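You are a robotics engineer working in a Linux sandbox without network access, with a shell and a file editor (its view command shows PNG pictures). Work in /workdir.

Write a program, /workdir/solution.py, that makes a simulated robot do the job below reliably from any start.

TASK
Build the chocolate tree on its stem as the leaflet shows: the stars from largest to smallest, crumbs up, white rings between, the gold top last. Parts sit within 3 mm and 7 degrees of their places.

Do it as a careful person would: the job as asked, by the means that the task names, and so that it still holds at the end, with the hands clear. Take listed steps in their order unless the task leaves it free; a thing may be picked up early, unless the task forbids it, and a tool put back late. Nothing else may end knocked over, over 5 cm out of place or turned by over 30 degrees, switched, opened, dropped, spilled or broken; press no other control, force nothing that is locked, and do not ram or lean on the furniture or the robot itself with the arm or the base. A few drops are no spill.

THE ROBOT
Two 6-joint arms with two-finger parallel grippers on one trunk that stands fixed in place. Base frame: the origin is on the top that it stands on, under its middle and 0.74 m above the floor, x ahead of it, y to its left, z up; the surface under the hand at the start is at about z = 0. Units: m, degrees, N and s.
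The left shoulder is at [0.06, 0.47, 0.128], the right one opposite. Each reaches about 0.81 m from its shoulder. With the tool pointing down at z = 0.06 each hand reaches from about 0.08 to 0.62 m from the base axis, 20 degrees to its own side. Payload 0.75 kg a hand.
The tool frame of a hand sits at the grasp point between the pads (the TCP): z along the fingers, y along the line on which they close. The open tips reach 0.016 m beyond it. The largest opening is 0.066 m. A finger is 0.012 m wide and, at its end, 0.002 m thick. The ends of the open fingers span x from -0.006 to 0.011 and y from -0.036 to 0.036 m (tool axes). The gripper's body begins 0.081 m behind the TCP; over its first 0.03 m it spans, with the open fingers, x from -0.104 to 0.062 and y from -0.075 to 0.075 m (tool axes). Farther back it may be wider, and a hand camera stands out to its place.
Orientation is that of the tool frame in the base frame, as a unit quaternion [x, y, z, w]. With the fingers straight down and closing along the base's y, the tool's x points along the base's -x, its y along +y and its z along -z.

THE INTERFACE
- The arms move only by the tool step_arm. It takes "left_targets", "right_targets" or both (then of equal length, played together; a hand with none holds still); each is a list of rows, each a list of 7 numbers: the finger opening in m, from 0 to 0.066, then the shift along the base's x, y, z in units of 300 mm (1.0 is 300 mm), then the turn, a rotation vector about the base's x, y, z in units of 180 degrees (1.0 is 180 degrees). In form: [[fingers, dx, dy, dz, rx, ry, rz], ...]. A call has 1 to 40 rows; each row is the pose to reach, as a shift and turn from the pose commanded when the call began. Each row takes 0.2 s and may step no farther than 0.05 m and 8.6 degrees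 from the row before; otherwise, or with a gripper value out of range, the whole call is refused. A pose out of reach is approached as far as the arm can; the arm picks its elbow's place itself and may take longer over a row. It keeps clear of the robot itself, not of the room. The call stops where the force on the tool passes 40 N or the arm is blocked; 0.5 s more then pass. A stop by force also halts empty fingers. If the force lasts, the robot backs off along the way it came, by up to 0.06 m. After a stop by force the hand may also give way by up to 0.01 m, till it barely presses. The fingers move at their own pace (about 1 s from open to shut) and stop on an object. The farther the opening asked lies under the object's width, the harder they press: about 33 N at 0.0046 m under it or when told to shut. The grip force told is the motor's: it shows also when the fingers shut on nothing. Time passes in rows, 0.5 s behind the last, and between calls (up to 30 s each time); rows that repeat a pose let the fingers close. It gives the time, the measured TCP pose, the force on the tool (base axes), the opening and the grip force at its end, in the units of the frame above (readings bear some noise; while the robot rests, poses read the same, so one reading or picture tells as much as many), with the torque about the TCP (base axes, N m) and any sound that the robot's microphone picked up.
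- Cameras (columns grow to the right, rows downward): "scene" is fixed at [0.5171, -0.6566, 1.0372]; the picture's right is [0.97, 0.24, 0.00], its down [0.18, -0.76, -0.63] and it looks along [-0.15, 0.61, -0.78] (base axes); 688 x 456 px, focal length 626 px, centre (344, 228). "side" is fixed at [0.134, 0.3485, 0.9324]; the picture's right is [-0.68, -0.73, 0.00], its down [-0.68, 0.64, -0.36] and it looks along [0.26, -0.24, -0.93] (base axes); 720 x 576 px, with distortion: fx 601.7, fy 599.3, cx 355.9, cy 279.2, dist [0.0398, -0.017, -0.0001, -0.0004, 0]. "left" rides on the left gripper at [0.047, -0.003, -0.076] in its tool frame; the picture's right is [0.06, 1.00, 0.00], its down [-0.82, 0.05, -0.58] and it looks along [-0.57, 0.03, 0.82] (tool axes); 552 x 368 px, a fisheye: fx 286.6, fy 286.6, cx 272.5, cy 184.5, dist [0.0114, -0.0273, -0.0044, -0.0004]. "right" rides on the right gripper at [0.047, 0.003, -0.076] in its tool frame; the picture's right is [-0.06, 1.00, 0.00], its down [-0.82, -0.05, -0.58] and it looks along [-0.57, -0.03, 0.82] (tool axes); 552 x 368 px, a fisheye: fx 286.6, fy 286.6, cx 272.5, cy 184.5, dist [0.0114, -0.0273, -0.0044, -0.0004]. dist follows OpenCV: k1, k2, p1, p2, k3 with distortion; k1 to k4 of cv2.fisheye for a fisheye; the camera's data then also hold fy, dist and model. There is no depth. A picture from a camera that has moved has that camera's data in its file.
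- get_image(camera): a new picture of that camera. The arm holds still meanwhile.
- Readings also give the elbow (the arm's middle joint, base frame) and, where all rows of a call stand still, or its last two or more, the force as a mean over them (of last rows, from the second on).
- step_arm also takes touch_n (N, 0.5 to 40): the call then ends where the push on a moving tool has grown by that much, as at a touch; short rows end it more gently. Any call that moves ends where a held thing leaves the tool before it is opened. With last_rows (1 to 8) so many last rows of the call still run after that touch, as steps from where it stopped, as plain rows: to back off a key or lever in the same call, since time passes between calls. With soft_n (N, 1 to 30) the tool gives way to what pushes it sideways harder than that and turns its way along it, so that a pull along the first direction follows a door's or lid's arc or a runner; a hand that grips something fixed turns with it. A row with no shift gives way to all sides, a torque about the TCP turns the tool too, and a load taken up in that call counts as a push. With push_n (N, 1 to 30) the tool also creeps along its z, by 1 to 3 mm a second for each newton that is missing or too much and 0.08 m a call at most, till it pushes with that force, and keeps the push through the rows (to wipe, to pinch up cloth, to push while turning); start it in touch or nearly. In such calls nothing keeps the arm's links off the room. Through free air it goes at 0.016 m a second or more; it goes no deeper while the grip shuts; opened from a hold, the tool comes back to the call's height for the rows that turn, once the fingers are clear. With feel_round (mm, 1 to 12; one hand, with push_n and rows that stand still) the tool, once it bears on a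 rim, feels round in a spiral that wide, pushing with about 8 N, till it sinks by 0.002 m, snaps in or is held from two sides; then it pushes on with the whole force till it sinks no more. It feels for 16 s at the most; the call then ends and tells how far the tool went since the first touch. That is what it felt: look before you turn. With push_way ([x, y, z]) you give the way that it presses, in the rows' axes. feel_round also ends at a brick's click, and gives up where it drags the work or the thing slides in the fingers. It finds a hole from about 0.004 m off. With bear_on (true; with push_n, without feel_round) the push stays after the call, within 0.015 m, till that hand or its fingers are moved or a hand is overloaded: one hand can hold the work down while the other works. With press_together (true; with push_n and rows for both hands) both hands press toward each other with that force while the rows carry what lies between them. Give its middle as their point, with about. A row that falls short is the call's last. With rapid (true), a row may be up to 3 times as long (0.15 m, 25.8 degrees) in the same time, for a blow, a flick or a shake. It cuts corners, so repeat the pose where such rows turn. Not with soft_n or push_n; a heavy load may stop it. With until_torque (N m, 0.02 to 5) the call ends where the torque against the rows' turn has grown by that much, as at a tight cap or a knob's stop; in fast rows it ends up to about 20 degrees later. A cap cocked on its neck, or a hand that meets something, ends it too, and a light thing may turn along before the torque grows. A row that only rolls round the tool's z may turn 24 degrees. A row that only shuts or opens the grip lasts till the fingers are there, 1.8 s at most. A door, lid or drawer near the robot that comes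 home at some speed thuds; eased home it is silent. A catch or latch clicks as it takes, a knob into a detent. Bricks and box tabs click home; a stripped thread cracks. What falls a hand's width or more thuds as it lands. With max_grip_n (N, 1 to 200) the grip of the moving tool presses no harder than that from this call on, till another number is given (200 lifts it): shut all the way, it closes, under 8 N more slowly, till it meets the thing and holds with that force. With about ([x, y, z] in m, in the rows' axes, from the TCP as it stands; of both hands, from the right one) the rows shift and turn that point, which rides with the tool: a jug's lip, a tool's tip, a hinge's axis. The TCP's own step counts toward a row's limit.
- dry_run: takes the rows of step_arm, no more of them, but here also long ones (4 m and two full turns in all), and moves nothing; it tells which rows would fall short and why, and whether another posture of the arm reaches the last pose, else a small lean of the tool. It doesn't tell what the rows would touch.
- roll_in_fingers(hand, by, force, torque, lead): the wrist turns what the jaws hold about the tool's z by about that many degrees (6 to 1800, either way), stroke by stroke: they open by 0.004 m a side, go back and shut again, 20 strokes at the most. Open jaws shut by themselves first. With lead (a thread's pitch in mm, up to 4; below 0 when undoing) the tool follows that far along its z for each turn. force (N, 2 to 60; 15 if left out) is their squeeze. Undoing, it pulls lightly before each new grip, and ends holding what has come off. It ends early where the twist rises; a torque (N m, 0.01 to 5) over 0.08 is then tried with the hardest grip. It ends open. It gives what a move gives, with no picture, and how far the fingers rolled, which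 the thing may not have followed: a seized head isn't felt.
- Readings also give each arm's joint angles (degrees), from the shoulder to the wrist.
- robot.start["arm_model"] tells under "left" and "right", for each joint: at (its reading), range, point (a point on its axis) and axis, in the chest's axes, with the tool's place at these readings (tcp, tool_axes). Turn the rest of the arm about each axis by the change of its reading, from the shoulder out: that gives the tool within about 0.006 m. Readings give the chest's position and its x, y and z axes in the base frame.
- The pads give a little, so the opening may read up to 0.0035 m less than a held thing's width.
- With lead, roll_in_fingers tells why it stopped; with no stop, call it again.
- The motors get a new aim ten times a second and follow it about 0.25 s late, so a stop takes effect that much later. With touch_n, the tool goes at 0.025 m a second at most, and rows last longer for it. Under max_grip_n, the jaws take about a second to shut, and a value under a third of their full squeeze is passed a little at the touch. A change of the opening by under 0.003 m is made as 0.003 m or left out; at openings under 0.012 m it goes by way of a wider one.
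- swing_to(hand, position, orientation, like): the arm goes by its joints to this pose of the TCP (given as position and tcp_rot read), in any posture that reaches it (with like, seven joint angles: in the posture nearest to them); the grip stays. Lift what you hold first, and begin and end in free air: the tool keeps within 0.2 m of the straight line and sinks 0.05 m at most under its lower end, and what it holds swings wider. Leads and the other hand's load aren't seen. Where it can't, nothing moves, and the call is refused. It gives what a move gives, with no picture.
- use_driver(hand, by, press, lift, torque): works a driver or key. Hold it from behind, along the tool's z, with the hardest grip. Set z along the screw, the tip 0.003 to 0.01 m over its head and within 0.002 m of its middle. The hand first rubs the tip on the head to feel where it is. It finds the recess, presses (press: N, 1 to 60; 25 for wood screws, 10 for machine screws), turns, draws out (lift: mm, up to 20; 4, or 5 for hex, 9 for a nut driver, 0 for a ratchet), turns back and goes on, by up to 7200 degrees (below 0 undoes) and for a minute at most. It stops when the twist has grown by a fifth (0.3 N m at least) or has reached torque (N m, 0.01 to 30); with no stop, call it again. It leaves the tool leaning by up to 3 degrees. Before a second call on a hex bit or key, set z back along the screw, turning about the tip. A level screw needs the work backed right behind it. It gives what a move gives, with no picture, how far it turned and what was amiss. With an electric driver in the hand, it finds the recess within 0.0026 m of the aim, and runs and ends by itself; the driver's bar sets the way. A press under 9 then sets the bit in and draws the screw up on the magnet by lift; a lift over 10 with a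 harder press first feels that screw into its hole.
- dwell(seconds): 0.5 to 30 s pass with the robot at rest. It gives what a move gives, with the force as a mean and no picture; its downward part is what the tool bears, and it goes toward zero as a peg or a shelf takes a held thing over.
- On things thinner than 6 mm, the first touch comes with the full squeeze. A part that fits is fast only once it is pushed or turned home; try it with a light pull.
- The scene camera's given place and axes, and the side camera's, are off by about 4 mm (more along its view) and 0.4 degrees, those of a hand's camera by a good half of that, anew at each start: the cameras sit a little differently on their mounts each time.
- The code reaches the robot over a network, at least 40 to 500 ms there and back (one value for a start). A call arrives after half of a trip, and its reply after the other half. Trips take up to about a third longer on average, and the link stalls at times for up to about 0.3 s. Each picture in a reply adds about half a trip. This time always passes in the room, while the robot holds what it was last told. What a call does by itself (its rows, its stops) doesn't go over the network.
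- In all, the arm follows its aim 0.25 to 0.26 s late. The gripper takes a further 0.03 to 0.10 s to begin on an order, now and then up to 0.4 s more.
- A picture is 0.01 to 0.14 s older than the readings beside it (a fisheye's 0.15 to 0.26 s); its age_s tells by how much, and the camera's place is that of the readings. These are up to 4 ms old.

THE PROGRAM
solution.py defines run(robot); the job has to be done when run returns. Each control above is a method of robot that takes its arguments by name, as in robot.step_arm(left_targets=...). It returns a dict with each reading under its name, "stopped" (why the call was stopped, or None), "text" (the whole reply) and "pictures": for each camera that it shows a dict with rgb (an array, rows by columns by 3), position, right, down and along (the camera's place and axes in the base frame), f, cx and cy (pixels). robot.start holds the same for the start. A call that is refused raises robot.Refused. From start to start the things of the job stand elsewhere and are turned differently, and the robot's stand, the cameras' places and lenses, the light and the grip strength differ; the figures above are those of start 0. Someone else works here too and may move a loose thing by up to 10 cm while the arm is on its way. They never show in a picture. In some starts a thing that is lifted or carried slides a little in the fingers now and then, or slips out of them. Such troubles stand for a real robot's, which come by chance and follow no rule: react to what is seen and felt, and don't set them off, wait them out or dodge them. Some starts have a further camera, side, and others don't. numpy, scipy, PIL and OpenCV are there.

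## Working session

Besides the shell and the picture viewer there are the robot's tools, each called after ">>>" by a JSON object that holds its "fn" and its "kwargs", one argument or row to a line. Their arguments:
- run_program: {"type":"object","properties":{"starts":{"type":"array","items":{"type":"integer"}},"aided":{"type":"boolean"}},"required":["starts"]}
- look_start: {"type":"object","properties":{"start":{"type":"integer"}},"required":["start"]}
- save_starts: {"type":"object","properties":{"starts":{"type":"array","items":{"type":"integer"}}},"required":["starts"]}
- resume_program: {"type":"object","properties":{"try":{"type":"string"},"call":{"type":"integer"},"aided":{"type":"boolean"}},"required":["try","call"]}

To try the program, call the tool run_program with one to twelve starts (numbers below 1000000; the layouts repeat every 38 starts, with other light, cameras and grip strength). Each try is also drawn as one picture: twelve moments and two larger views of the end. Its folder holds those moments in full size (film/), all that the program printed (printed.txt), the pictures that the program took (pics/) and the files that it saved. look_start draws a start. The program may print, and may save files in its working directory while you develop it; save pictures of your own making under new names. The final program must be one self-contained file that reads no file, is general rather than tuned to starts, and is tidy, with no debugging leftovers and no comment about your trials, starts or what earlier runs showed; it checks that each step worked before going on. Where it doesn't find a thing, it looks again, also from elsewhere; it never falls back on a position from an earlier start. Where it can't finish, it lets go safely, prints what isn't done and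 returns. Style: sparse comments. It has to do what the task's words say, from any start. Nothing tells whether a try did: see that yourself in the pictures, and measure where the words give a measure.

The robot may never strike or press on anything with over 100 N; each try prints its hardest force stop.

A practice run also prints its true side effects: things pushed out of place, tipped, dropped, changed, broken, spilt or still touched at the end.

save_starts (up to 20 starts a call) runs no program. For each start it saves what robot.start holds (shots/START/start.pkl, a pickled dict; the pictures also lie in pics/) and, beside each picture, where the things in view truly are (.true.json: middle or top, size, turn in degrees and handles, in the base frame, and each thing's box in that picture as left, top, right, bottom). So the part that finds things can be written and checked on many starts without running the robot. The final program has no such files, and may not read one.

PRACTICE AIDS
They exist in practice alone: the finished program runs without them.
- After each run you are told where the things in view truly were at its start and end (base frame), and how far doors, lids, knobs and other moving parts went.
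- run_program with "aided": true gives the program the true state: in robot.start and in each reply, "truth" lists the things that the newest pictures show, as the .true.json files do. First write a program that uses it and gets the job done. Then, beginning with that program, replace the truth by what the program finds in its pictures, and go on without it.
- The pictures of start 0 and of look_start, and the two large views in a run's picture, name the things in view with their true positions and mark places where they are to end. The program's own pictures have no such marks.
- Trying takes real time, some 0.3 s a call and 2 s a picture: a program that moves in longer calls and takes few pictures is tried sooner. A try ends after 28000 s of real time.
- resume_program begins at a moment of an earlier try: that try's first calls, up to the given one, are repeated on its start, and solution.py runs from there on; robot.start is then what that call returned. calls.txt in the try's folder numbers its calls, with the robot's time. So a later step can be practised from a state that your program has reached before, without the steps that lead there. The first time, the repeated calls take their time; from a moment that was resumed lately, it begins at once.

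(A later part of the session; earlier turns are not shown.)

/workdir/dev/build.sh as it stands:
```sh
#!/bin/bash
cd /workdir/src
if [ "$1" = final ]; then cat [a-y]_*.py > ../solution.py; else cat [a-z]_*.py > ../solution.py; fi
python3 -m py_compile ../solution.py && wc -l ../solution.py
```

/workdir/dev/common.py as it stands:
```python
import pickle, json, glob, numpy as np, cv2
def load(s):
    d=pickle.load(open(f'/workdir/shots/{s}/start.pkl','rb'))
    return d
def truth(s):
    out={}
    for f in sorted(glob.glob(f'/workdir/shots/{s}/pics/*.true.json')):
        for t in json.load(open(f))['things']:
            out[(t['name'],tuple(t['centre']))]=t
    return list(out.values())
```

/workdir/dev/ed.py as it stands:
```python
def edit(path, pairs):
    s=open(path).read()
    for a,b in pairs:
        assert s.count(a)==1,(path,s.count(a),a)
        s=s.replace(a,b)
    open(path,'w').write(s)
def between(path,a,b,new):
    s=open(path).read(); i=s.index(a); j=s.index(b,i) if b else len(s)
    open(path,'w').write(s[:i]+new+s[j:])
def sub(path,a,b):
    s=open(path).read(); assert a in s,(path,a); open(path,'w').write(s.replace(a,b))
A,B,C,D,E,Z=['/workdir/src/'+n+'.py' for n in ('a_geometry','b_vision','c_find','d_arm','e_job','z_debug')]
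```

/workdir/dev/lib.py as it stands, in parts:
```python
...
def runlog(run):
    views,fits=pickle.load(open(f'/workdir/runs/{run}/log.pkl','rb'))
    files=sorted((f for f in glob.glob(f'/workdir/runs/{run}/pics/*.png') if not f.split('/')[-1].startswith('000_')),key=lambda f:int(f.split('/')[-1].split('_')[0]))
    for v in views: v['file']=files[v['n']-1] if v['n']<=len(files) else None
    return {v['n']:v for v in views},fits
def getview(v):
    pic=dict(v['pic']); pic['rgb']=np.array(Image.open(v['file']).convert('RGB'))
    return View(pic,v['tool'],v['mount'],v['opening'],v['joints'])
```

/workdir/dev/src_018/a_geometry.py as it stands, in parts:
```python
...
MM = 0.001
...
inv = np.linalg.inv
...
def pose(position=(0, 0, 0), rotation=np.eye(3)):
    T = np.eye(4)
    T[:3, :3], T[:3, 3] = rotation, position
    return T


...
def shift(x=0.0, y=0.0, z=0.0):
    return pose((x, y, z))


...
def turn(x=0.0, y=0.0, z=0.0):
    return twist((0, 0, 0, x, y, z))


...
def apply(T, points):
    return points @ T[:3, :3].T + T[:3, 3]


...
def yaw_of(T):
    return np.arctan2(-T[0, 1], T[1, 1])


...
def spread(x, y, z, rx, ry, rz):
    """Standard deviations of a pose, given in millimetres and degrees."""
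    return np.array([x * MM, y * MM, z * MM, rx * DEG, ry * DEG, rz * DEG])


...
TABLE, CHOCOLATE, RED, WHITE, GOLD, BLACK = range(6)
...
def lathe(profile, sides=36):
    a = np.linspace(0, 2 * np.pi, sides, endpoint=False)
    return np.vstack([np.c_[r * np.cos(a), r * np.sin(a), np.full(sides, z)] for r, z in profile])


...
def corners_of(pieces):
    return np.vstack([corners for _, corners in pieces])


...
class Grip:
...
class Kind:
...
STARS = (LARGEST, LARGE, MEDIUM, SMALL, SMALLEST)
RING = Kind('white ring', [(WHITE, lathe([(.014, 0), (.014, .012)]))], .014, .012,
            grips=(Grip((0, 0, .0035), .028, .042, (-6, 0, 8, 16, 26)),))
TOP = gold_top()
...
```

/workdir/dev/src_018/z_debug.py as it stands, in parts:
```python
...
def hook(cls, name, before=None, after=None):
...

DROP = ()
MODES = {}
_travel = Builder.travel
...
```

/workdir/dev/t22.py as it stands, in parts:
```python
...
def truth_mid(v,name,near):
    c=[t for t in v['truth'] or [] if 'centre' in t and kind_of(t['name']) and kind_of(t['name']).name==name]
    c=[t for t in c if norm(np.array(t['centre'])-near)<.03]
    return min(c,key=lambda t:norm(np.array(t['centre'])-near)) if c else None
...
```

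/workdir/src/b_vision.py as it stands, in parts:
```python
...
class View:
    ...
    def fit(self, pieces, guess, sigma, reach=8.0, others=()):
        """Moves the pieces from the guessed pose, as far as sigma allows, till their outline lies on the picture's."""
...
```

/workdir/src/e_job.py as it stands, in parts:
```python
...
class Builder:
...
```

```bash
cd /workdir/dev; cat > t27.py <<'EOF'
from t22 import *
st=collections.defaultdict(list)
for d in sorted(sum((glob.glob(f'/workdir/runs/{p}_start*') for p in sys.argv[1:]),[])):
    run=d.split('/')[-1]; views,fits=runlog(run)
    for n,who,pieces,others,score in fits:
        if who!='take_hold': continue
        v=views[n]; c=corners_of(pieces); mid=c.mean(0); R=turn(z=-yaw_of(v['tool']))
        if pieces[0][0]==CHOCOLATE and mid[2]<.012: st['star'].append([0,0,(mid[2]-.005)*1e3,score])
        if pieces[0][0]!=WHITE or np.ptp(c[:,2])>.014: continue
        view=getview(v); t=truth_mid(v,RING.name,mid)
        if not t: continue
        for r in (.014,.01435):
            f=view.fit([(WHITE,lathe([(r,0),(r,.012)]))],shift(*mid[:2],0),spread(4,4,3,.3,.3,.01),12,others)
            st[r].append(np.r_[apply(R,f.pose[:3,3]+(0,0,.006)-t['centre'])*1e3,f.score])
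for k,l in st.items(): print(k,len(l),np.mean(l,0),np.std(l,0))
EOF
(OMP_NUM_THREADS=1 python3 t27.py 014 016 & OMP_NUM_THREADS=1 python3 t27.py 015 017; wait); grep -h -A8 '"white chocolate ring"' ../start0/pics/000_side.true.json | head -30 | tr -d '\n ' | cut -c1-600
```

```text
star 175 [0.   0.   0.43 0.89] [0.   0.   1.19 0.13]
0.014 140 [-0.22  0.74  1.48  0.95] [3.56 2.96 0.97 0.05]
0.01435 140 [ 0.67  0.75 -0.94  0.94] [3.59 2.97 0.99 0.05]
star 162 [0.   0.   0.43 0.88] [0.   0.   1.31 0.17]
0.014 150 [-0.52  0.38  1.28  0.94] [2.94 3.32 0.87 0.05]
0.01435 150 [ 0.41  0.4  -1.1   0.94] [2.95 3.33 0.91 0.05]grep: ../start0/pics/000_side.true.json: No such file or directory
```

```bash
cd /workdir/dev; cat > /tmp/e.py <<'EOF'
import sys; sys.path.insert(0,'/workdir/dev')
from ed import *
edit(A,[("""RING = Kind('white ring', [(WHITE, lathe([(.014, 0), (.014, .012)]))], .014, .012,
            grips=(Grip((0, 0, .0035),""","""RING = Kind('white ring', [(WHITE, lathe([(.0143, 0), (.0143, .012)]))], .014, .012,
            grips=(Grip((0, 0, .005),""")])
edit(Z,[("""DROP = ()
""","""MISS = {}
_see_tree = Builder.see_tree
_threads = []
hook(Builder, 'thread', before=lambda b, *a: _threads.append(len(b.tree.stack)))


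def see_tree(b, arm, sigma, reach):
    if STATE.get('bias') is not None:
        b.tree.pose = shift(*-STATE['bias']) @ b.tree.pose; STATE['bias'] = None
    part = _see_tree(b, arm, sigma, reach); n = len(b.tree.stack)
    if n in MISS and _threads.count(n) == 1:
        STATE['bias'] = apply(turn(z=yaw_of(arm.tool)), np.r_[MISS[n], 0] * MM)
        b.tree.pose = shift(*STATE['bias']) @ b.tree.pose
    return inv(b.tree.pose) @ arm.tool @ arm.held.pose


Builder.see_tree = see_tree
DROP = ()
""")])
EOF
python3 /tmp/e.py; ./build.sh; cat mode.py; python3 mode.py '24:MISS={0:(4,0),3:(5,0),4:(-4,0),8:(5,0)}' '25:MISS={2:(-4,0),4:(4,0),6:(-5,0),9:(5,0)}' '26:MISS={0:(-4,0),2:(0,4),4:(-6,0),7:(0,5)}' '27:MISS={0:(-7,0),2:(7,0),4:(0,4),6:(5,0)}' '29:MISS={1:(-5,0),2:(-3,0),4:(-3,0),8:(-5,0),9:(0,5)}' '30:MISS={0:(3,0),2:(3,0),4:(3,0),6:(0,5),9:(-5,0)}'; cp -r ../src src_021
```

```text
1664 ../solution.py
import sys
from common import load
m={load(int(a.split(':',1)[0]))['left_position'][0]:a.split(':',1)[1] for a in sys.argv[1:]}
open('/workdir/solution.py','a').write('\nMODES = %r\n'%m)
```

>>> {"fn": "run_program", "kwargs": {
  "starts": [24,25,26,27,29,30],
  "aided": true
}}

```text
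start 24: the program ran to its end; ended at 2099 s after 1055 calls; force stops 0; side effects: tree tip is still touched; picture: runs/021_start24/film.png
truly, at the start (base frame, m): chocolate tree stem middle [0.334, 0.131, 0.073], turned -69.0 degrees; largest chocolate star middle [0.247, 0.299, 0.006], turned -93.0 degrees; white chocolate ring middle [0.338, 0.273, 0.006], turned -76.0 degrees; large chocolate star middle [0.268, -0.025, 0.006], turned -176.0 degrees; white chocolate ring middle [0.356, -0.005, 0.006], turned -71.0 degrees; medium chocolate star middle [0.234, 0.456, 0.006], turned -61.0 degrees; white chocolate ring middle [0.392, 0.289, 0.006], turned 125.0 degrees; small chocolate star middle [0.264, -0.159, 0.006], turned -50.0 degrees; white chocolate ring middle [0.381, -0.052, 0.006], turned -91.0 degrees; smallest chocolate star middle [0.485, 0.415, 0.006], turned -107.0 degrees; gold tree top middle [0.397, -0.163, 0.026], turned 11.0 degrees; tree leaflet middle [0.593, 0.085, 0.133], turned -102.0 degrees
truly, at the end (base frame, m): chocolate tree stem middle [0.337, 0.129, 0.073], turned -72.0 degrees; largest chocolate star middle [0.337, 0.128, 0.036], turned -131.0 degrees; white chocolate ring middle [0.336, 0.129, 0.07], turned 17.0 degrees; large chocolate star middle [0.337, 0.129, 0.059], turned 134.0 degrees; white chocolate ring middle [0.336, 0.129, 0.093], turned -65.0 degrees; medium chocolate star middle [0.336, 0.129, 0.081], turned -13.0 degrees; white chocolate ring middle [0.337, 0.129, 0.047], turned 73.0 degrees; small chocolate star middle [0.336, 0.129, 0.104], turned 18.0 degrees; white chocolate ring middle [0.336, 0.129, 0.116], turned -104.0 degrees; smallest chocolate star middle [0.336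, 0.129, 0.127], turned 169.0 degrees; gold tree top middle [0.242, 0.439, 0.272], turned 90.0 degrees
While withdrawing, there is no room to set the gold top down.
While withdrawing, there is no room to set the gold top down.
While withdrawing, there is no room to set the gold top down.
Not on the stem: gold top (there is no room to set the gold top down).
stack 9 t 2098.8 troubles ['the large star does not go down the stem', 'the white ring does not go down the stem', 'the left arm stopped: stopped in row 17 (left hand): the held thing le', 'the gold top does not go down the stem', 'there is no room to set the gold top down', 'there is no room to set the gold top down', 'there is no room to set the gold top down', 'there is no room to set the gold top down', 'there is no room to set the gold top down', 'there is no room to set the gold top down', 'there is no room to set the gold top down', 'there is no room to set the gold top down', 'there is no room to set the gold top down', 'there is no room to set the gold top down', 'there is no room to set the gold top down', 'there is no room to set the gold top down', 'there is no room to set the gold top down', 'there is no room to set the gold top down', 'there is no room to set the gold top down']

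start 25: the program ran to its end; ended at 1168 s after 522 calls; force stops 0; side effects: none; picture: runs/021_start25/film.png
truly, at the start (base frame, m): chocolate tree stem middle [0.172, -0.001, 0.073], turned -80.0 degrees; largest chocolate star middle [0.18, 0.15, 0.006], turned -90.0 degrees; white chocolate ring middle [0.271, 0.138, 0.006], turned 55.0 degrees; large chocolate star middle [0.198, -0.168, 0.006], turned -75.0 degrees; white chocolate ring middle [0.316, -0.027, 0.006], turned -70.0 degrees; medium chocolate star middle [0.144, 0.311, 0.006], turned -94.0 degrees; white chocolate ring middle [0.286, 0.082, 0.006], turned -102.0 degrees; small chocolate star middle [0.083, -0.228, 0.006], turned -50.0 degrees; white chocolate ring middle [0.31, -0.099, 0.006], turned -65.0 degrees; smallest chocolate star middle [0.369, 0.26, 0.006], turned -22.0 degrees; gold tree top middle [0.207, -0.329, 0.026], turned -148.0 degrees; tree leaflet middle [0.503, -0.095, 0.133], turned -107.0 degrees
truly, at the end (base frame, m): chocolate tree stem middle [0.169, -0.037, 0.073], turned -79.0 degrees; largest chocolate star middle [0.17, -0.037, 0.036], turned -79.0 degrees; white chocolate ring middle [0.17, -0.036, 0.093], turned 35.0 degrees; large chocolate star middle [0.17, -0.036, 0.059], turned -47.0 degrees; white chocolate ring middle [0.17, -0.036, 0.116], turned -84.0 degrees; medium chocolate star middle [0.17, -0.037, 0.081], turned -19.0 degrees; white chocolate ring middle [0.17, -0.036, 0.07], turned -162.0 degrees; small chocolate star middle [0.17, -0.037, 0.104], turned -51.0 degrees; white chocolate ring middle [0.17, -0.036, 0.047], turned -65.0 degrees; smallest chocolate star middle [0.169, -0.036, 0.127], turned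 41.0 degrees; gold tree top middle [0.169, -0.037, 0.158], turned -79.0 degrees; cereal bowl middle [0.56, 0.51, 0.034], turned -90.0 degrees; tree leaflet middle [0.503, -0.095, 0.133], turned -107.0 degrees; pie dish middle [0.51, -0.53, 0.023], turned -90.0 degrees
stack 10 t 1167.9 troubles ['the white ring is no longer in its place', 'the large star does not go down the stem']

start 26: the program ran to its end; ended at 1396 s after 676 calls; force stops 0; side effects: none; picture: runs/021_start26/film.png
truly, at the start (base frame, m): chocolate tree stem middle [0.276, -0.078, 0.073], turned -87.0 degrees; largest chocolate star middle [0.194, 0.088, 0.006], turned -100.0 degrees; white chocolate ring middle [0.397, 0.045, 0.006], turned -125.0 degrees; large chocolate star middle [0.288, -0.219, 0.006], turned -79.0 degrees; white chocolate ring middle [0.421, -0.111, 0.006], turned -109.0 degrees; medium chocolate star middle [0.239, 0.269, 0.006], turned -81.0 degrees; white chocolate ring middle [0.309, 0.114, 0.006], turned 145.0 degrees; small chocolate star middle [0.16, -0.208, 0.006], turned 24.0 degrees; white chocolate ring middle [0.419, -0.178, 0.006], turned -103.0 degrees; smallest chocolate star middle [0.354, 0.192, 0.006], turned -67.0 degrees; gold tree top middle [0.335, -0.31, 0.026], turned -12.0 degrees; tree leaflet middle [0.596, -0.066, 0.133], turned -102.0 degrees
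truly, at the end (base frame, m): chocolate tree stem middle [0.248, -0.084, 0.073], turned -87.0 degrees; largest chocolate star middle [0.248, -0.084, 0.036], turned -148.0 degrees; white chocolate ring middle [0.247, -0.085, 0.116], turned 166.0 degrees; large chocolate star middle [0.247, -0.084, 0.059], turned -56.0 degrees; white chocolate ring middle [0.248, -0.084, 0.047], turned -139.0 degrees; medium chocolate star middle [0.248, -0.084, 0.081], turned 93.0 degrees; white chocolate ring middle [0.248, -0.085, 0.093], turned 138.0 degrees; small chocolate star middle [0.248, -0.085, 0.104], turned 1.0 degrees; white chocolate ring middle [0.248, -0.084, 0.07], turned -111.0 degrees; smallest chocolate star middle [0.247, -0.085, 0.127], turned -27.0 degrees; gold tree top middle [0.248, -0.084, 0.158], turned 92.0 degrees
stack 10 t 1395.7 troubles ['the medium star is no longer in its place', 'the medium star does not go down the stem', 'the white ring does not go down the stem']

start 27: the program ran to its end; ended at 1684 s after 773 calls; force stops 0; side effects: none; picture: runs/021_start27/film.png
truly, at the start (base frame, m): chocolate tree stem middle [0.327, 0.084, 0.073], turned 77.0 degrees; largest chocolate star middle [0.253, 0.247, 0.006], turned -78.0 degrees; white chocolate ring middle [0.355, 0.228, 0.006], turned -84.0 degrees; large chocolate star middle [0.156, -0.032, 0.006], turned -78.0 degrees; white chocolate ring middle [0.329, -0.074, 0.006], turned -105.0 degrees; medium chocolate star middle [0.26, 0.435, 0.006], turned -35.0 degrees; white chocolate ring middle [0.503, 0.248, 0.006], turned -67.0 degrees; small chocolate star middle [0.266, -0.213, 0.006], turned -26.0 degrees; white chocolate ring middle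 [0.393, -0.091, 0.006], turned -126.0 degrees; smallest chocolate star middle [0.48, 0.379, 0.006], turned -134.0 degrees; gold tree top middle [0.254, -0.093, 0.026], turned -106.0 degrees; tree leaflet middle [0.595, -0.046, 0.133], turned -72.0 degrees
truly, at the end (base frame, m): chocolate tree stem middle [0.33, 0.085, 0.073], turned 77.0 degrees; largest chocolate star middle [0.329, 0.085, 0.036], turned -163.0 degrees; white chocolate ring middle [0.33, 0.085, 0.047], turned -89.0 degrees; large chocolate star middle [0.33, 0.085, 0.059], turned -13.0 degrees; white chocolate ring middle [0.329, 0.085, 0.116], turned -38.0 degrees; medium chocolate star middle [0.329, 0.086, 0.081], turned -102.0 degrees; small chocolate star middle [0.33, 0.085, 0.104], turned -12.0 degrees; white chocolate ring middle [0.329, 0.085, 0.093], turned -88.0 degrees; smallest chocolate star middle [0.33, 0.086, 0.127], turned 137.0 degrees; gold tree top middle [0.329, 0.085, 0.158], turned -103.0 degrees
stack 10 t 1683.5 troubles ['the largest star does not go down the stem', 'the large star does not go down the stem', 'the right arm stopped: stopped in row 6 (right hand): the held thing l', 'the small star has shifted in the fingers']

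start 29: the program ran to its end; ended at 1305 s after 626 calls; force stops 0; side effects: none; picture: runs/021_start29/film.png
truly, at the start (base frame, m): chocolate tree stem middle [0.28, 0.12, 0.073], turned -93.0 degrees; largest chocolate star middle [0.219, 0.295, 0.006], turned -113.0 degrees; white chocolate ring middle [0.431, 0.229, 0.006], turned -121.0 degrees; large chocolate star middle [0.143, 0.031, 0.006], turned -92.0 degrees; white chocolate ring middle [0.426, 0.076, 0.006], turned -54.0 degrees; medium chocolate star middle [0.225, 0.489, 0.006], turned -68.0 degrees; white chocolate ring middle [0.34, 0.316, 0.006], turned -74.0 degrees; small chocolate star middle [0.099, -0.16, 0.006], turned -34.0 degrees; white chocolate ring middle [0.361, -0.066, 0.006], turned -111.0 degrees; smallest chocolate star middle [0.425, 0.449, 0.006], turned -171.0 degrees; gold tree top middle [0.24, -0.129, 0.026], turned -87.0 degrees; tree leaflet middle [0.606, 0.259, 0.133], turned -88.0 degrees; pie dish middle [0.56, -0.38, 0.023], turned -90.0 degrees
truly, at the end (base frame, m): chocolate tree stem middle [0.248, 0.155, 0.073], turned -93.0 degrees; largest chocolate star middle [0.248, 0.155, 0.036], turned -153.0 degrees; white chocolate ring middle [0.247, 0.155, 0.07], turned -114.0 degrees; large chocolate star middle [0.247, 0.155, 0.059], turned -3.0 degrees; white chocolate ring middle [0.248, 0.155, 0.093], turned -67.0 degrees; medium chocolate star middle [0.248, 0.155, 0.081], turned 147.0 degrees; white chocolate ring middle [0.248, 0.155, 0.047], turned -103.0 degrees; small chocolate star middle [0.248, 0.155, 0.104], turned -64.0 degrees; white chocolate ring middle [0.247, 0.155, 0.116], turned -102.0 degrees;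 smallest chocolate star middle [0.248, 0.155, 0.127], turned 150.0 degrees; gold tree top middle [0.248, 0.156, 0.158], turned -93.0 degrees; pie dish middle [0.56, -0.38, 0.023], turned -90.0 degrees; tree leaflet middle [0.606, 0.259, 0.133], turned -88.0 degrees
stack 10 t 1304.4 troubles ['the left arm stopped: stopped in row 7 (left hand): the held thing lef', 'the medium star does not go down the stem']

start 30: the program ran to its end; ended at 1122 s after 548 calls; force stops 0; side effects: none; picture: runs/021_start30/film.png
truly, at the start (base frame, m): chocolate tree stem middle [0.226, 0.04, 0.073], turned -87.0 degrees; largest chocolate star middle [0.155, 0.201, 0.006], turned 15.0 degrees; white chocolate ring middle [0.309, 0.152, 0.006], turned -150.0 degrees; large chocolate star middle [0.173, -0.109, 0.006], turned 178.0 degrees; white chocolate ring middle [0.352, 0.031, 0.006], turned 127.0 degrees; medium chocolate star middle [0.19, 0.34, 0.006], turned 163.0 degrees; white chocolate ring middle [0.311, 0.226, 0.006], turned -98.0 degrees; small chocolate star middle [0.13, -0.221, 0.006], turned 113.0 degrees; white chocolate ring middle [0.228, -0.206, 0.006], turned -120.0 degrees; smallest chocolate star middle [0.299, 0.314, 0.006], turned 85.0 degrees; gold tree top middle [0.248, -0.307, 0.026], turned 139.0 degrees; tree leaflet middle [0.489, 0.045, 0.133], turned -88.0 degrees
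truly, at the end (base frame, m): chocolate tree stem middle [0.234, 0.032, 0.073], turned -87.0 degrees; largest chocolate star middle [0.233, 0.032, 0.036], turned -27.0 degrees; white chocolate ring middle [0.233, 0.032, 0.07], turned -139.0 degrees; large chocolate star middle [0.233, 0.032, 0.059], turned -177.0 degrees; white chocolate ring middle [0.233, 0.032, 0.116], turned -160.0 degrees; medium chocolate star middle [0.233, 0.032, 0.081], turned 35.0 degrees; white chocolate ring middle [0.233, 0.032, 0.047], turned -102.0 degrees; small chocolate star middle [0.234, 0.032, 0.104], turned -177.0 degrees; white chocolate ring middle [0.233, 0.032, 0.093], turned -106.0 degrees; smallest chocolate star middle [0.234, 0.032, 0.127], turned -27.0 degrees; gold tree top middle [0.234, 0.031, 0.158], turned -87.0 degrees; pie dish middle [0.51, -0.48, 0.023], turned -90.0 degrees; cereal bowl middle [0.56, 0.56, 0.034], turned -90.0 degrees
stack 10 t 1122.3 troubles ['the white ring is no longer in its place', 'the small star does not go down the stem']
```

```bash
cd /workdir; awk '/PLAN.*gold/{f=1} f{print}' runs/021_start24/log.txt | cut -c1-190 | head -75; grep -E "STRAIGHT|STACK" runs/021_start24/log.txt
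```

```text
 1306 PLAN call 654 gold top right 0.009 tilt 8 cost 3.7 [ 401.7 -165.5] [130.   60.    0.    0.    0.   91.1] 
 1332    settle [-0.2  0.5  0.5  0.2  0.1  0.1]
 1332    #174 take_hold c4 n103 s0.97 [ 0.6  0.4 -0.4  0.  -0.1  0.3]
 1334    grip 0.03 0.03 0.1 [-0.9  0.3 -0.7 -0.2 -0.  -0. ]
 1339    sink True 4 [ 0.7 -0.5  0.1] F [1.  1.7 4.3]
 1340    grip 0.0 0.0084 22.2 [ 0.2 -0.5 -0.4 -0.1 -0.1  0.1]
 1342    #175 see_held c4 n71 s0.97 [ 0.4 -0.6 -0.5  0.2  0.4 -0.1]
 1342  held off nominal [-0.4 -0.  -0.6  0.1  0.2  0. ]
 1349 TRUTH gold tree top [131.  64. 123.] 91.0 2
 1350 TRUTH gold tree top [131.  63.  73.] 91.0 2
 1353    #176 see_held c4 n70 s0.97 [-0.   0.1 -0.1  0.  -0.   0. ]
 1359    sink True 5 [-0.5  1.2  1.8] F [ 1.   2.8 13. ]
 1362 TRUTH gold tree top [127.  62.  26.] 91.0 0
 1362    grip 0.032 0.0314 0.1 [ 0.4  1.   0.2  0.4 -0.1 -0.1]
 1364 PLAN call 682 gold top left 0.009 tilt -8 cost 0.1 [129.5  61.2] False 
 1388    settle [-1.6  1.5 -0.1 -0.1  0.2  0. ]
 1388    #178 take_hold c4 n98 s0.94 [-0.3 -0.1 -0.1 -0.1  0.  -0.1]
 1394    settle [-0.6 -0.9  0.2 -0.1  0.   0.1]
 1394    #179 take_hold c4 n101 s0.94 [-0.1  0.1  0.1 -0.  -0.   0.1]
 1396    grip 0.03 0.0295 0.0 [-0.1  0.1 -0.4  0.   0.   0. ]
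 1400    sink True 3 [-0.9  0.4  0.5] F [ 0.  -1.1  2.6]
 1402    grip 0.0 0.0084 22.2 [-0.1  0.2 -0.8  0.2 -0.  -0. ]
 1403 TRUTH gold tree top [125.  66.  53.] 91.0 2
 1403    #180 see_held c4 n73 s0.84 [-1.4 -0.6  0.2 -0.5  0.1  0. ]
 1403  held off nominal [ 1.2 -0.5 -0.3 -0.  -0.4  0.2]
 1408 TRUTH gold tree top [325. 169. 226.] 108.0 1
 1411    #181 see_tree c2 n200 s0.95 [ 1.6 -3.1 -0.3  0.9 -0.1  0. ]
 1411    #181 see_held c4 n65 s0.88 [ 0.1  0.   0.1  0.1  0.2 -0.1]
 1411   part in tree [ 52.3  -1.6 179.1   0.1   0.8 179.9] F [-1.1  2.4  1.1]
 1413 TRUTH gold tree top [336. 129. 185.] 108.0 1
 1419    settle [ 0.5 -0.3  0.2 -0.   0.1  0.1]
 1419    #182 see_tree c2 n329 s0.95 [-0.1  0.3  0.7 -0.5 -0.2  0.1]
 1419    #182 see_held c4 n73 s0.79 [-0.  -0.1 -0.1 -0.1 -0.1 -0.3]
 1419   part in tree [ -2.3  -0.3 153.4   0.1  -0.4 179.7] F [-0.5  1.4  2. ]
 1423    settle [-0.7  0.  -0.8 -0.1 -0.  -0.1]
 1423    #183 see_tree c2 n326 s0.96 [-0.8 -0.1 -0.  -0.2  0.1 -0.1]
 1423    #183 see_held c4 n72 s0.78 [ 0.  -0.  -0.1 -0.1 -0.1 -0.1]
 1423   part in tree [ -0.5   0.2 153.2  -0.2   0.  179.9] F [-0.5  1.6  1.7]
 1424    sink True 1 [-0.1  0.3  1.9] F [ 3.3 -5.1  3.6]
 1424    #184 see_tree c2 n333 s0.95 [ 0.6  0.3  0.6 -0.1 -0.1  0. ]
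 1424    #184 see_held c4 n73 s0.73 [ 0.  -0.1 -0.1 -0.2 -0.  -0. ]
 1424   part in tree [-24.8   0.5 146.6   0.3  58.9 180. ] F [ 3.3 -5.1  3.6]
 1424 TROUBLE call 712 the gold top does not go down the stem
 1428 TRUTH gold tree top [335. 127. 249.] 108.0 1
 1431    grip 0.066 0.0655 0.1 [-0.1  0.  -0.  -0.  -0.  -0.1]
 1435 TRUTH gold tree top [247. 436. 297.] 90.0 1
 1440 TRUTH gold tree top [245. 329. 293.] 90.0 2
 1446 TRUTH gold tree top [248. 217. 291.] 90.0 2
 1452 TRUTH gold tree top [248. 109. 293.] 90.0 3
 1459 TRUTH gold tree top [245. 435. 295.] 90.0 2
 1477 map []
 1477 TROUBLE call 738 there is no room to set the gold top down
 1483    grip 0.066 0.0655 0.0 [ 0.   0.  -0.2 -0.1 -0.1  0. ]
 1496 TRUTH gold tree top [243. 331. 291.] 90.0 2
 1501 TRUTH gold tree top [246. 219. 288.] 90.0 3
 1507 TRUTH gold tree top [244. 110. 290.] 90.0 3
 1514 TRUTH gold tree top [243. 437. 296.] 90.0 1
 1532 map []
 1532 TROUBLE call 766 there is no room to set the gold top down
 1538    grip 0.066 0.0655 0.0 [ 0.  -0.  -0.1 -0.  -0.   0. ]
 1562 TRUTH gold tree top [247. 107. 289.] 90.0 3
 1588 map []
 1588 TROUBLE call 794 there is no room to set the gold top down
 1594    grip 0.066 0.0655 0.0 [ 0.  -0.  -0.2 -0.  -0.   0. ]
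 1618 TRUTH gold tree top [245. 106. 291.] 90.0 3
 1643 map []
 1643 TROUBLE call 822 there is no room to set the gold top down
 1649    grip 0.066 0.0655 0.0 [-0.   0.1 -0.2 -0.   0.2 -0. ]
 1662 TRUTH gold tree top [246. 328. 289.] 90.0 3
 1699 map []
 1699 TROUBLE call 850 there is no room to set the gold top down
 1704    grip 0.066 0.0655 0.1 [ 0.   0.1 -0.1  0.  -0.   0. ]
 1723 TRUTH gold tree top [246. 219. 293.] 90.0 2
 1754 map []
 1754 TROUBLE call 878 there is no room to set the gold top down
  262  STACK True [1.3]
  338  STACK True [1.4]
  502  STACK True [1.5, -2.3]
  836  STACK True [1.7, -3.8]
  894  STACK True [1.6, -4.0, 0.4]
  964  STACK True [1.6, -3.8, -0.7]
 1094  STACK True [1.6, -3.8, -0.9, -0.5]
 1241  STACK True [1.6, -4.2, -0.8, -0.5]
 1306  STACK True [1.7, -4.1, -0.8, -0.5, 0.6]
```

```bash
cd /workdir; awk '/PLAN.*large star/{f=1} f{print} /INSPECT True 4/{exit}' runs/021_start24/log.txt | grep -v "measure" | cut -c1-170 | head -120
```

```text
  338 PLAN call 155 large star left 0.016 tilt 11 cost 0.1 [272.5 -26.5] False 
  353    settle [-0.1  0.2 -0.8 -0.2  0.3 -0.1]
  353    #46 take_hold c1 n284 s0.98 [-0.6  0.2  0.5 -0.  -0.   0.1]
  354    grip 0.028 0.0276 0.1 [-0.6 -0.1 -0.7  0.1 -0.2  0. ]
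  358    sink True 3 [-0.2  0.  -0.2] F [ 1.9 -2.1  4.3]
  359    grip 0.0 0.0149 21.7 [ 0.1  0.1 -0.8  0.2  0.   0. ]
  361    #47 see_held c1 n91 s1.00 [ 0.  -1.   0.3 -1.1 -0.6  0.1]
  361  held off nominal [ 1.  -0.1  1.2  0.  -1.   0.4]
  366 TRUTH large chocolate star [334. 115. 206.] -159.0 0
  368    #48 see_tree c2 n354 s0.88 [-0.3  0.8  0.1  0.1  0.3 -0.1]
  368    #48 see_held c1 n64 s0.75 [ 0.1  0.  -0.1  0.1  0.  -0. ]
  368   part in tree [  13.5    5.2  185.    -0.9    1.3 -149.5] F [ 1.2 -1.1  4.8]
  370 TRUTH large chocolate star [339. 117. 165.] -159.0 2
  379    settle [-2.  -0.3 -0.9 -0.1  0.2  0.2]
  379    #49 see_tree c2 n382 s0.87 [-0.2  0.3  0.2  0.1  0.1  0.1]
  379    #49 see_held c1 n67 s0.61 [-0.   0.1 -0.   0.1 -0.2  0.4]
  379   part in tree [   0.7    1.7  152.8   -0.     0.  -149.5] F [ 1.  -1.5  3.8]
  382    settle [-0.2  0.1  1.3 -0.3  0.2  0.1]
  382    #50 see_tree c2 n386 s0.88 [-0.  -0.3 -0.   0.   0.  -0. ]
  382    #50 see_held c1 n66 s0.68 [ 0.1  0.1 -0.1  0.2 -0.1 -0.1]
  382   part in tree [   0.5   -0.   155.3    0.1    0.1 -149.9] F [ 1.5 -0.5  4.9]
  385    sink True 2 [-0.2  0.   1.3] F [-1.2  0.6  9.5]
  385    #51 see_tree c2 n372 s0.90 [ 0.2 -0.2 -0.2 -0.1  0.1 -0.1]
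  385    #51 see_held c1 n75 s0.48 [-0.1 -0.2  0.1 -0.1 -0.1 -0.2]
  385   part in tree [   0.2    0.5  137.5    0.     0.2 -149.6] F [-1.2  0.6  9.5]
  387    sink True 1 [-1.2  0.5  3.2] F [0.4 0.8 5.3]
  387    #52 see_tree c2 n345 s0.96 [-0.1  0.   0.3 -0.1 -0.1  0. ]
  387    #52 see_held c1 n87 s0.47 [-0.1 -0.2  0.1 -0.1 -0.1 -0.1]
  387   part in tree [   1.2    1.   123.8   -3.     4.4 -149.2] F [0.4 0.8 5.3]
  387 TROUBLE call 184 the large star does not go down the stem
  391 TRUTH large chocolate star [342. 114. 220.] -159.0 4
  394    grip 0.066 0.066 0.1 [ 0.  0.  0. -0.  0.  0.]
  398 TRUTH large chocolate star [247. 399. 303.] 151.0 11
  401 TRUTH large chocolate star [243. 404. 279.] 151.0 13
  403 TRUTH large chocolate star [245. 291. 284.] 151.0 14
  409 TRUTH large chocolate star [248. 182. 285.] 151.0 14
  414 TRUTH large chocolate star [246.  69. 284.] 151.0 14
  422 TRUTH large chocolate star [245. 398. 290.] 151.0 13
  440 map [('small star', [267.0, -163.0, -1.0, 10.0]), ('smallest star', [491.0, 417.0, -1.0, 12.0]), ('gold top', [400.0, -167.0, -0.0, 11.0]), ('white ring', [345.0, 2
  456 TRUTH large chocolate star [345. 129. 190.] 140.0 2
  458    #60 see_tree c2 n326 s0.87 [-0.4  0.4 -1.4  0.5  0.1 -0.3]
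  458    #60 see_held c1 n87 s0.71 [-0.1  0.3 -0.  -0.3  0.1 -0.6]
  458   part in tree [ 12.3  -5.4 178.8   0.3   1.2 149.7] F [ 1.8 -1.6  4.4]
  469    settle [-2.2  0.9  0.3 -0.5 -0.2 -0.1]
  469    #61 see_tree c2 n344 s0.86 [ 0.4  0.1  0.7  0.1  0.  -0. ]
  469    #61 see_held c1 n87 s0.78 [ 0.   0.  -0.  -0.1  0.2 -0.1]
  469   part in tree [  1.9   2.2 154.    0.2   0.7 149.8] F [0.2 0.4 4.8]
  476    settle [-0.1 -0.4 -0.2 -0.1  0.  -0. ]
  476    #62 see_tree c2 n346 s0.87 [-0.5  0.1  0.4  0.1  0.1 -0. ]
  476    #62 see_held c1 n89 s0.73 [ 0.  -0.1 -0.1 -0.   0.2 -0. ]
  476   part in tree [ -0.3  -0.1 153.5   0.2   0.1 149.9] F [-1.2  1.1  2.6]
  479    sink True 2 [1.  0.4 3.3] F [ 0.5  1.3 10. ]
  479    #63 see_tree c2 n329 s0.89 [-0.3 -0.2 -0.1 -0.  -0.  -0. ]
  479    #63 see_held c1 n95 s0.65 [-0.1 -0.2  0.4 -0.4 -0.  -1. ]
  479   part in tree [ -0.1  -0.4 141.7   2.5   4.1 148.4] F [ 0.5  1.3 10. ]
  482    sink True 2 [0.3 0.5 2. ] F [-0.2 -0.6  5.7]
  482    #64 see_tree c2 n304 s0.88 [ 0.5 -0.2  0.  -0.1 -0.1  0.1]
  482    #64 see_held c1 n83 s0.83 [-0.5 -0.5  0.6 -0.7  0.1  0.1]
  482   part in tree [  0.2   0.4 120.    2.9   4.6 148.7] F [-0.2 -0.6  5.7]
  485    sink True 2 [-0.5 -0.3  1.3] F [ 1.8 -0.2  4.2]
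  485    #65 see_tree c2 n341 s0.84 [-0.1 -0.1  0.3  0.1 -0.1 -0.1]
  485    #65 see_held c1 n59 s1.00 [ 0.  -0.2 -0.   0.1  0.  -0. ]
  485   part in tree [ -0.2   0.2  99.1   3.1   4.4 148.9] F [ 1.8 -0.2  4.2]
  488    sink True 2 [-0.4 -0.6  1.1] F [ 1.  -0.1  4.4]
  488    #66 see_tree c2 n341 s0.91 [-0.3 -0.3  0.1 -0.3  0.   0. ]
  488    #66 see_held c1 n61 s1.00 [ 0.1 -0.1 -0.   0.1  0.  -0. ]
  488   part in tree [ -0.9   0.5  80.    2.9   4.  148.6] F [ 1.  -0.1  4.4]
  491    sink True 2 [-0.3 -1.   0.4] F [-0.1 -1.   4. ]
  491    #67 see_tree c2 n335 s0.94 [-0.2 -0.1  0.1 -0.1  0.  -0. ]
  491    #67 see_held c1 n65 s1.00 [ 0.  -0.1 -0.   0.1  0.1  0. ]
  491   part in tree [ -0.9   0.5  60.4   3.    3.8 148.6] F [-0.1 -1.   4. ]
  492 TRUTH large chocolate star [342. 116.  59.] 138.0 0
  492    grip 0.03 0.03 0.1 [-0.3 -0.2 -1.5 -0.1 -0.1 -0.2]
  502    #68 see_stack c2 n280 s0.96 [ 1.  -1.7 -0.4 -0.2  0.3  0.1]
  502  STACK True [1.5, -2.3]
  502  INSPECT True 3 [ 0.   0.  52.8  0.   0.  27.7] tree [345.5 113.   -0.4   0.    0.3 110.4]
  502 PLAN call 243 white ring left 0.028 tilt -6 cost 0.0 [344.6 273.4] False 
  518    settle [-1.8  1.  -0.6 -0.  -0.1  0.1]
  518    #70 take_hold c3 n98 s1.00 [-0.3  0.2  2.6 -0.   0.  -0. ]
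  524    settle [-1.   0.7 -0.9  0.2  0.1 -0. ]
  524    #71 take_hold c3 n96 s0.99 [-0.  -0.  -0.2 -0.   0.  -0. ]
  526    grip 0.042 0.042 0.0 [-0.6 -0.5 -0.7 -0.2  0.2  0. ]
  528    sink True 2 [-0.9 -0.3  0.5] F [ 2.1 -0.3  4.8]
  530    grip 0.0 0.0264 21.6 [ 0.5  0.7 -0.7  0.2 -0.1  0.2]
  531 TRUTH white chocolate ring [335. 275.  36.] -76.0 2
  531    #72 see_held c3 n78 s0.99 [-0.6 -1.1  1.1  0.2 -0.1  0.5]
  531  held off nominal [ 0.8 -0.4  0.7  0.4 -0.2  0.6]
  536 TRUTH white chocolate ring [316. 148. 206.] -87.0 1
  538    #73 see_tree c2 n267 s0.91 [-0.7  1.2  0.4  0.2  0.2 -0. ]
  538    #73 see_held c3 n70 s1.00 [-0.1  0.1  0.2  0.   0.   0. ]
  538   part in tree [  47.6   17.4  176.1   -0.     0.4 -160.2] F [-0.3  0.6  2.6]
  540 TRUTH white chocolate ring [344. 112. 168.] -87.0 1
  546    settle [-0.3 -0.8 -0.2 -0.3 -0.2 -0.1]
  546    #74 see_tree c2 n327 s0.93 [-0.   0.6  0.1 -0.2 -0.1  0.2]
  546    #74 see_held c3 n77 s1.00 [-0.  -0.   0.2  0.  -0.  -0. ]
  546   part in tree [  -6.8   -0.9  153.9   -0.1    0.  -160.3] F [ 1.8 -1.2  5. ]
  550    settle [-0.2  0.3 -0.5  0.1  0.5  0.1]
  550    #75 see_tree c2 n327 s0.94 [ 0.1 -0.3 -0.  -0.2 -0.   0. ]
  550    #75 see_held c3 n77 s0.97 [-0.   0.   0.1  0.  -0.   0. ]
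  550   part in tree [  -4.4   -1.3  153.6    0.4   -0.4 -159.9] F [-1.   0.4  2.2]
  555    sink True 4 [-2.6  1.6 -2.1] F [ 5.3 -7.4 16.2]
  555    #76 see_tree c2 n343 s0.88 [ 0.  -0.3 -0.3 -0.1 -0.  -0.1]
  555    #76 see_held c3 n79 s0.42 [-0.5  0.8 -0.2 -0.   0.   0. ]
  555   part in tree [   0.     0.9  135.1    7.1  -18.2 -159.9] F [ 5.3 -7.4 16.2]
  559    sink False 2 [-3.4  3.  21.4] F [-11.6  14.5  13.7]
  559    #77 see_tree c2 n345 s0.89 [ 0.1 -0.2  0.3 -0.   0.  -0.1]
  559    #77 see_held c3 n78 s0.99 [-0.4  0.4  0.7 -0.  -0.   0. ]
  559   part in tree [  -0.2    0.9  134.1    7.1  -18.2 -159.8] F [-11.6  14.5  13.7]
  559 TROUBLE call 276 the white ring does not go down the stem
  562 TRUTH chocolate tree stem [340. 121.  73.] -70.0 0
  562 TRUTH largest chocolate star [340. 121.  36.] -129.0 0
  562 TRUTH white chocolate ring [347. 115. 220.] -97.0 24
  562 TRUTH large chocolate star [340. 122.  59.] 136.0 0
  562 TRUTH white chocolate ring [340. 121.  47.] 75.0 0
  564    grip 0.066 0.066 0.1 [ 0.  0.  0. -0. -0. -0.]
  569 TRUTH white chocolate ring [247. 437. 306.] -137.0 26
  574 TRUTH white chocolate ring [244. 330. 293.] -138.0 27
  579 TRUTH white chocolate ring [246. 220. 293.] -138.0 27
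  585 TRUTH white chocolate ring [248. 110. 291.] -138.0 27
  592 TRUTH white chocolate ring [246. 436. 294.] -137.0 24
```

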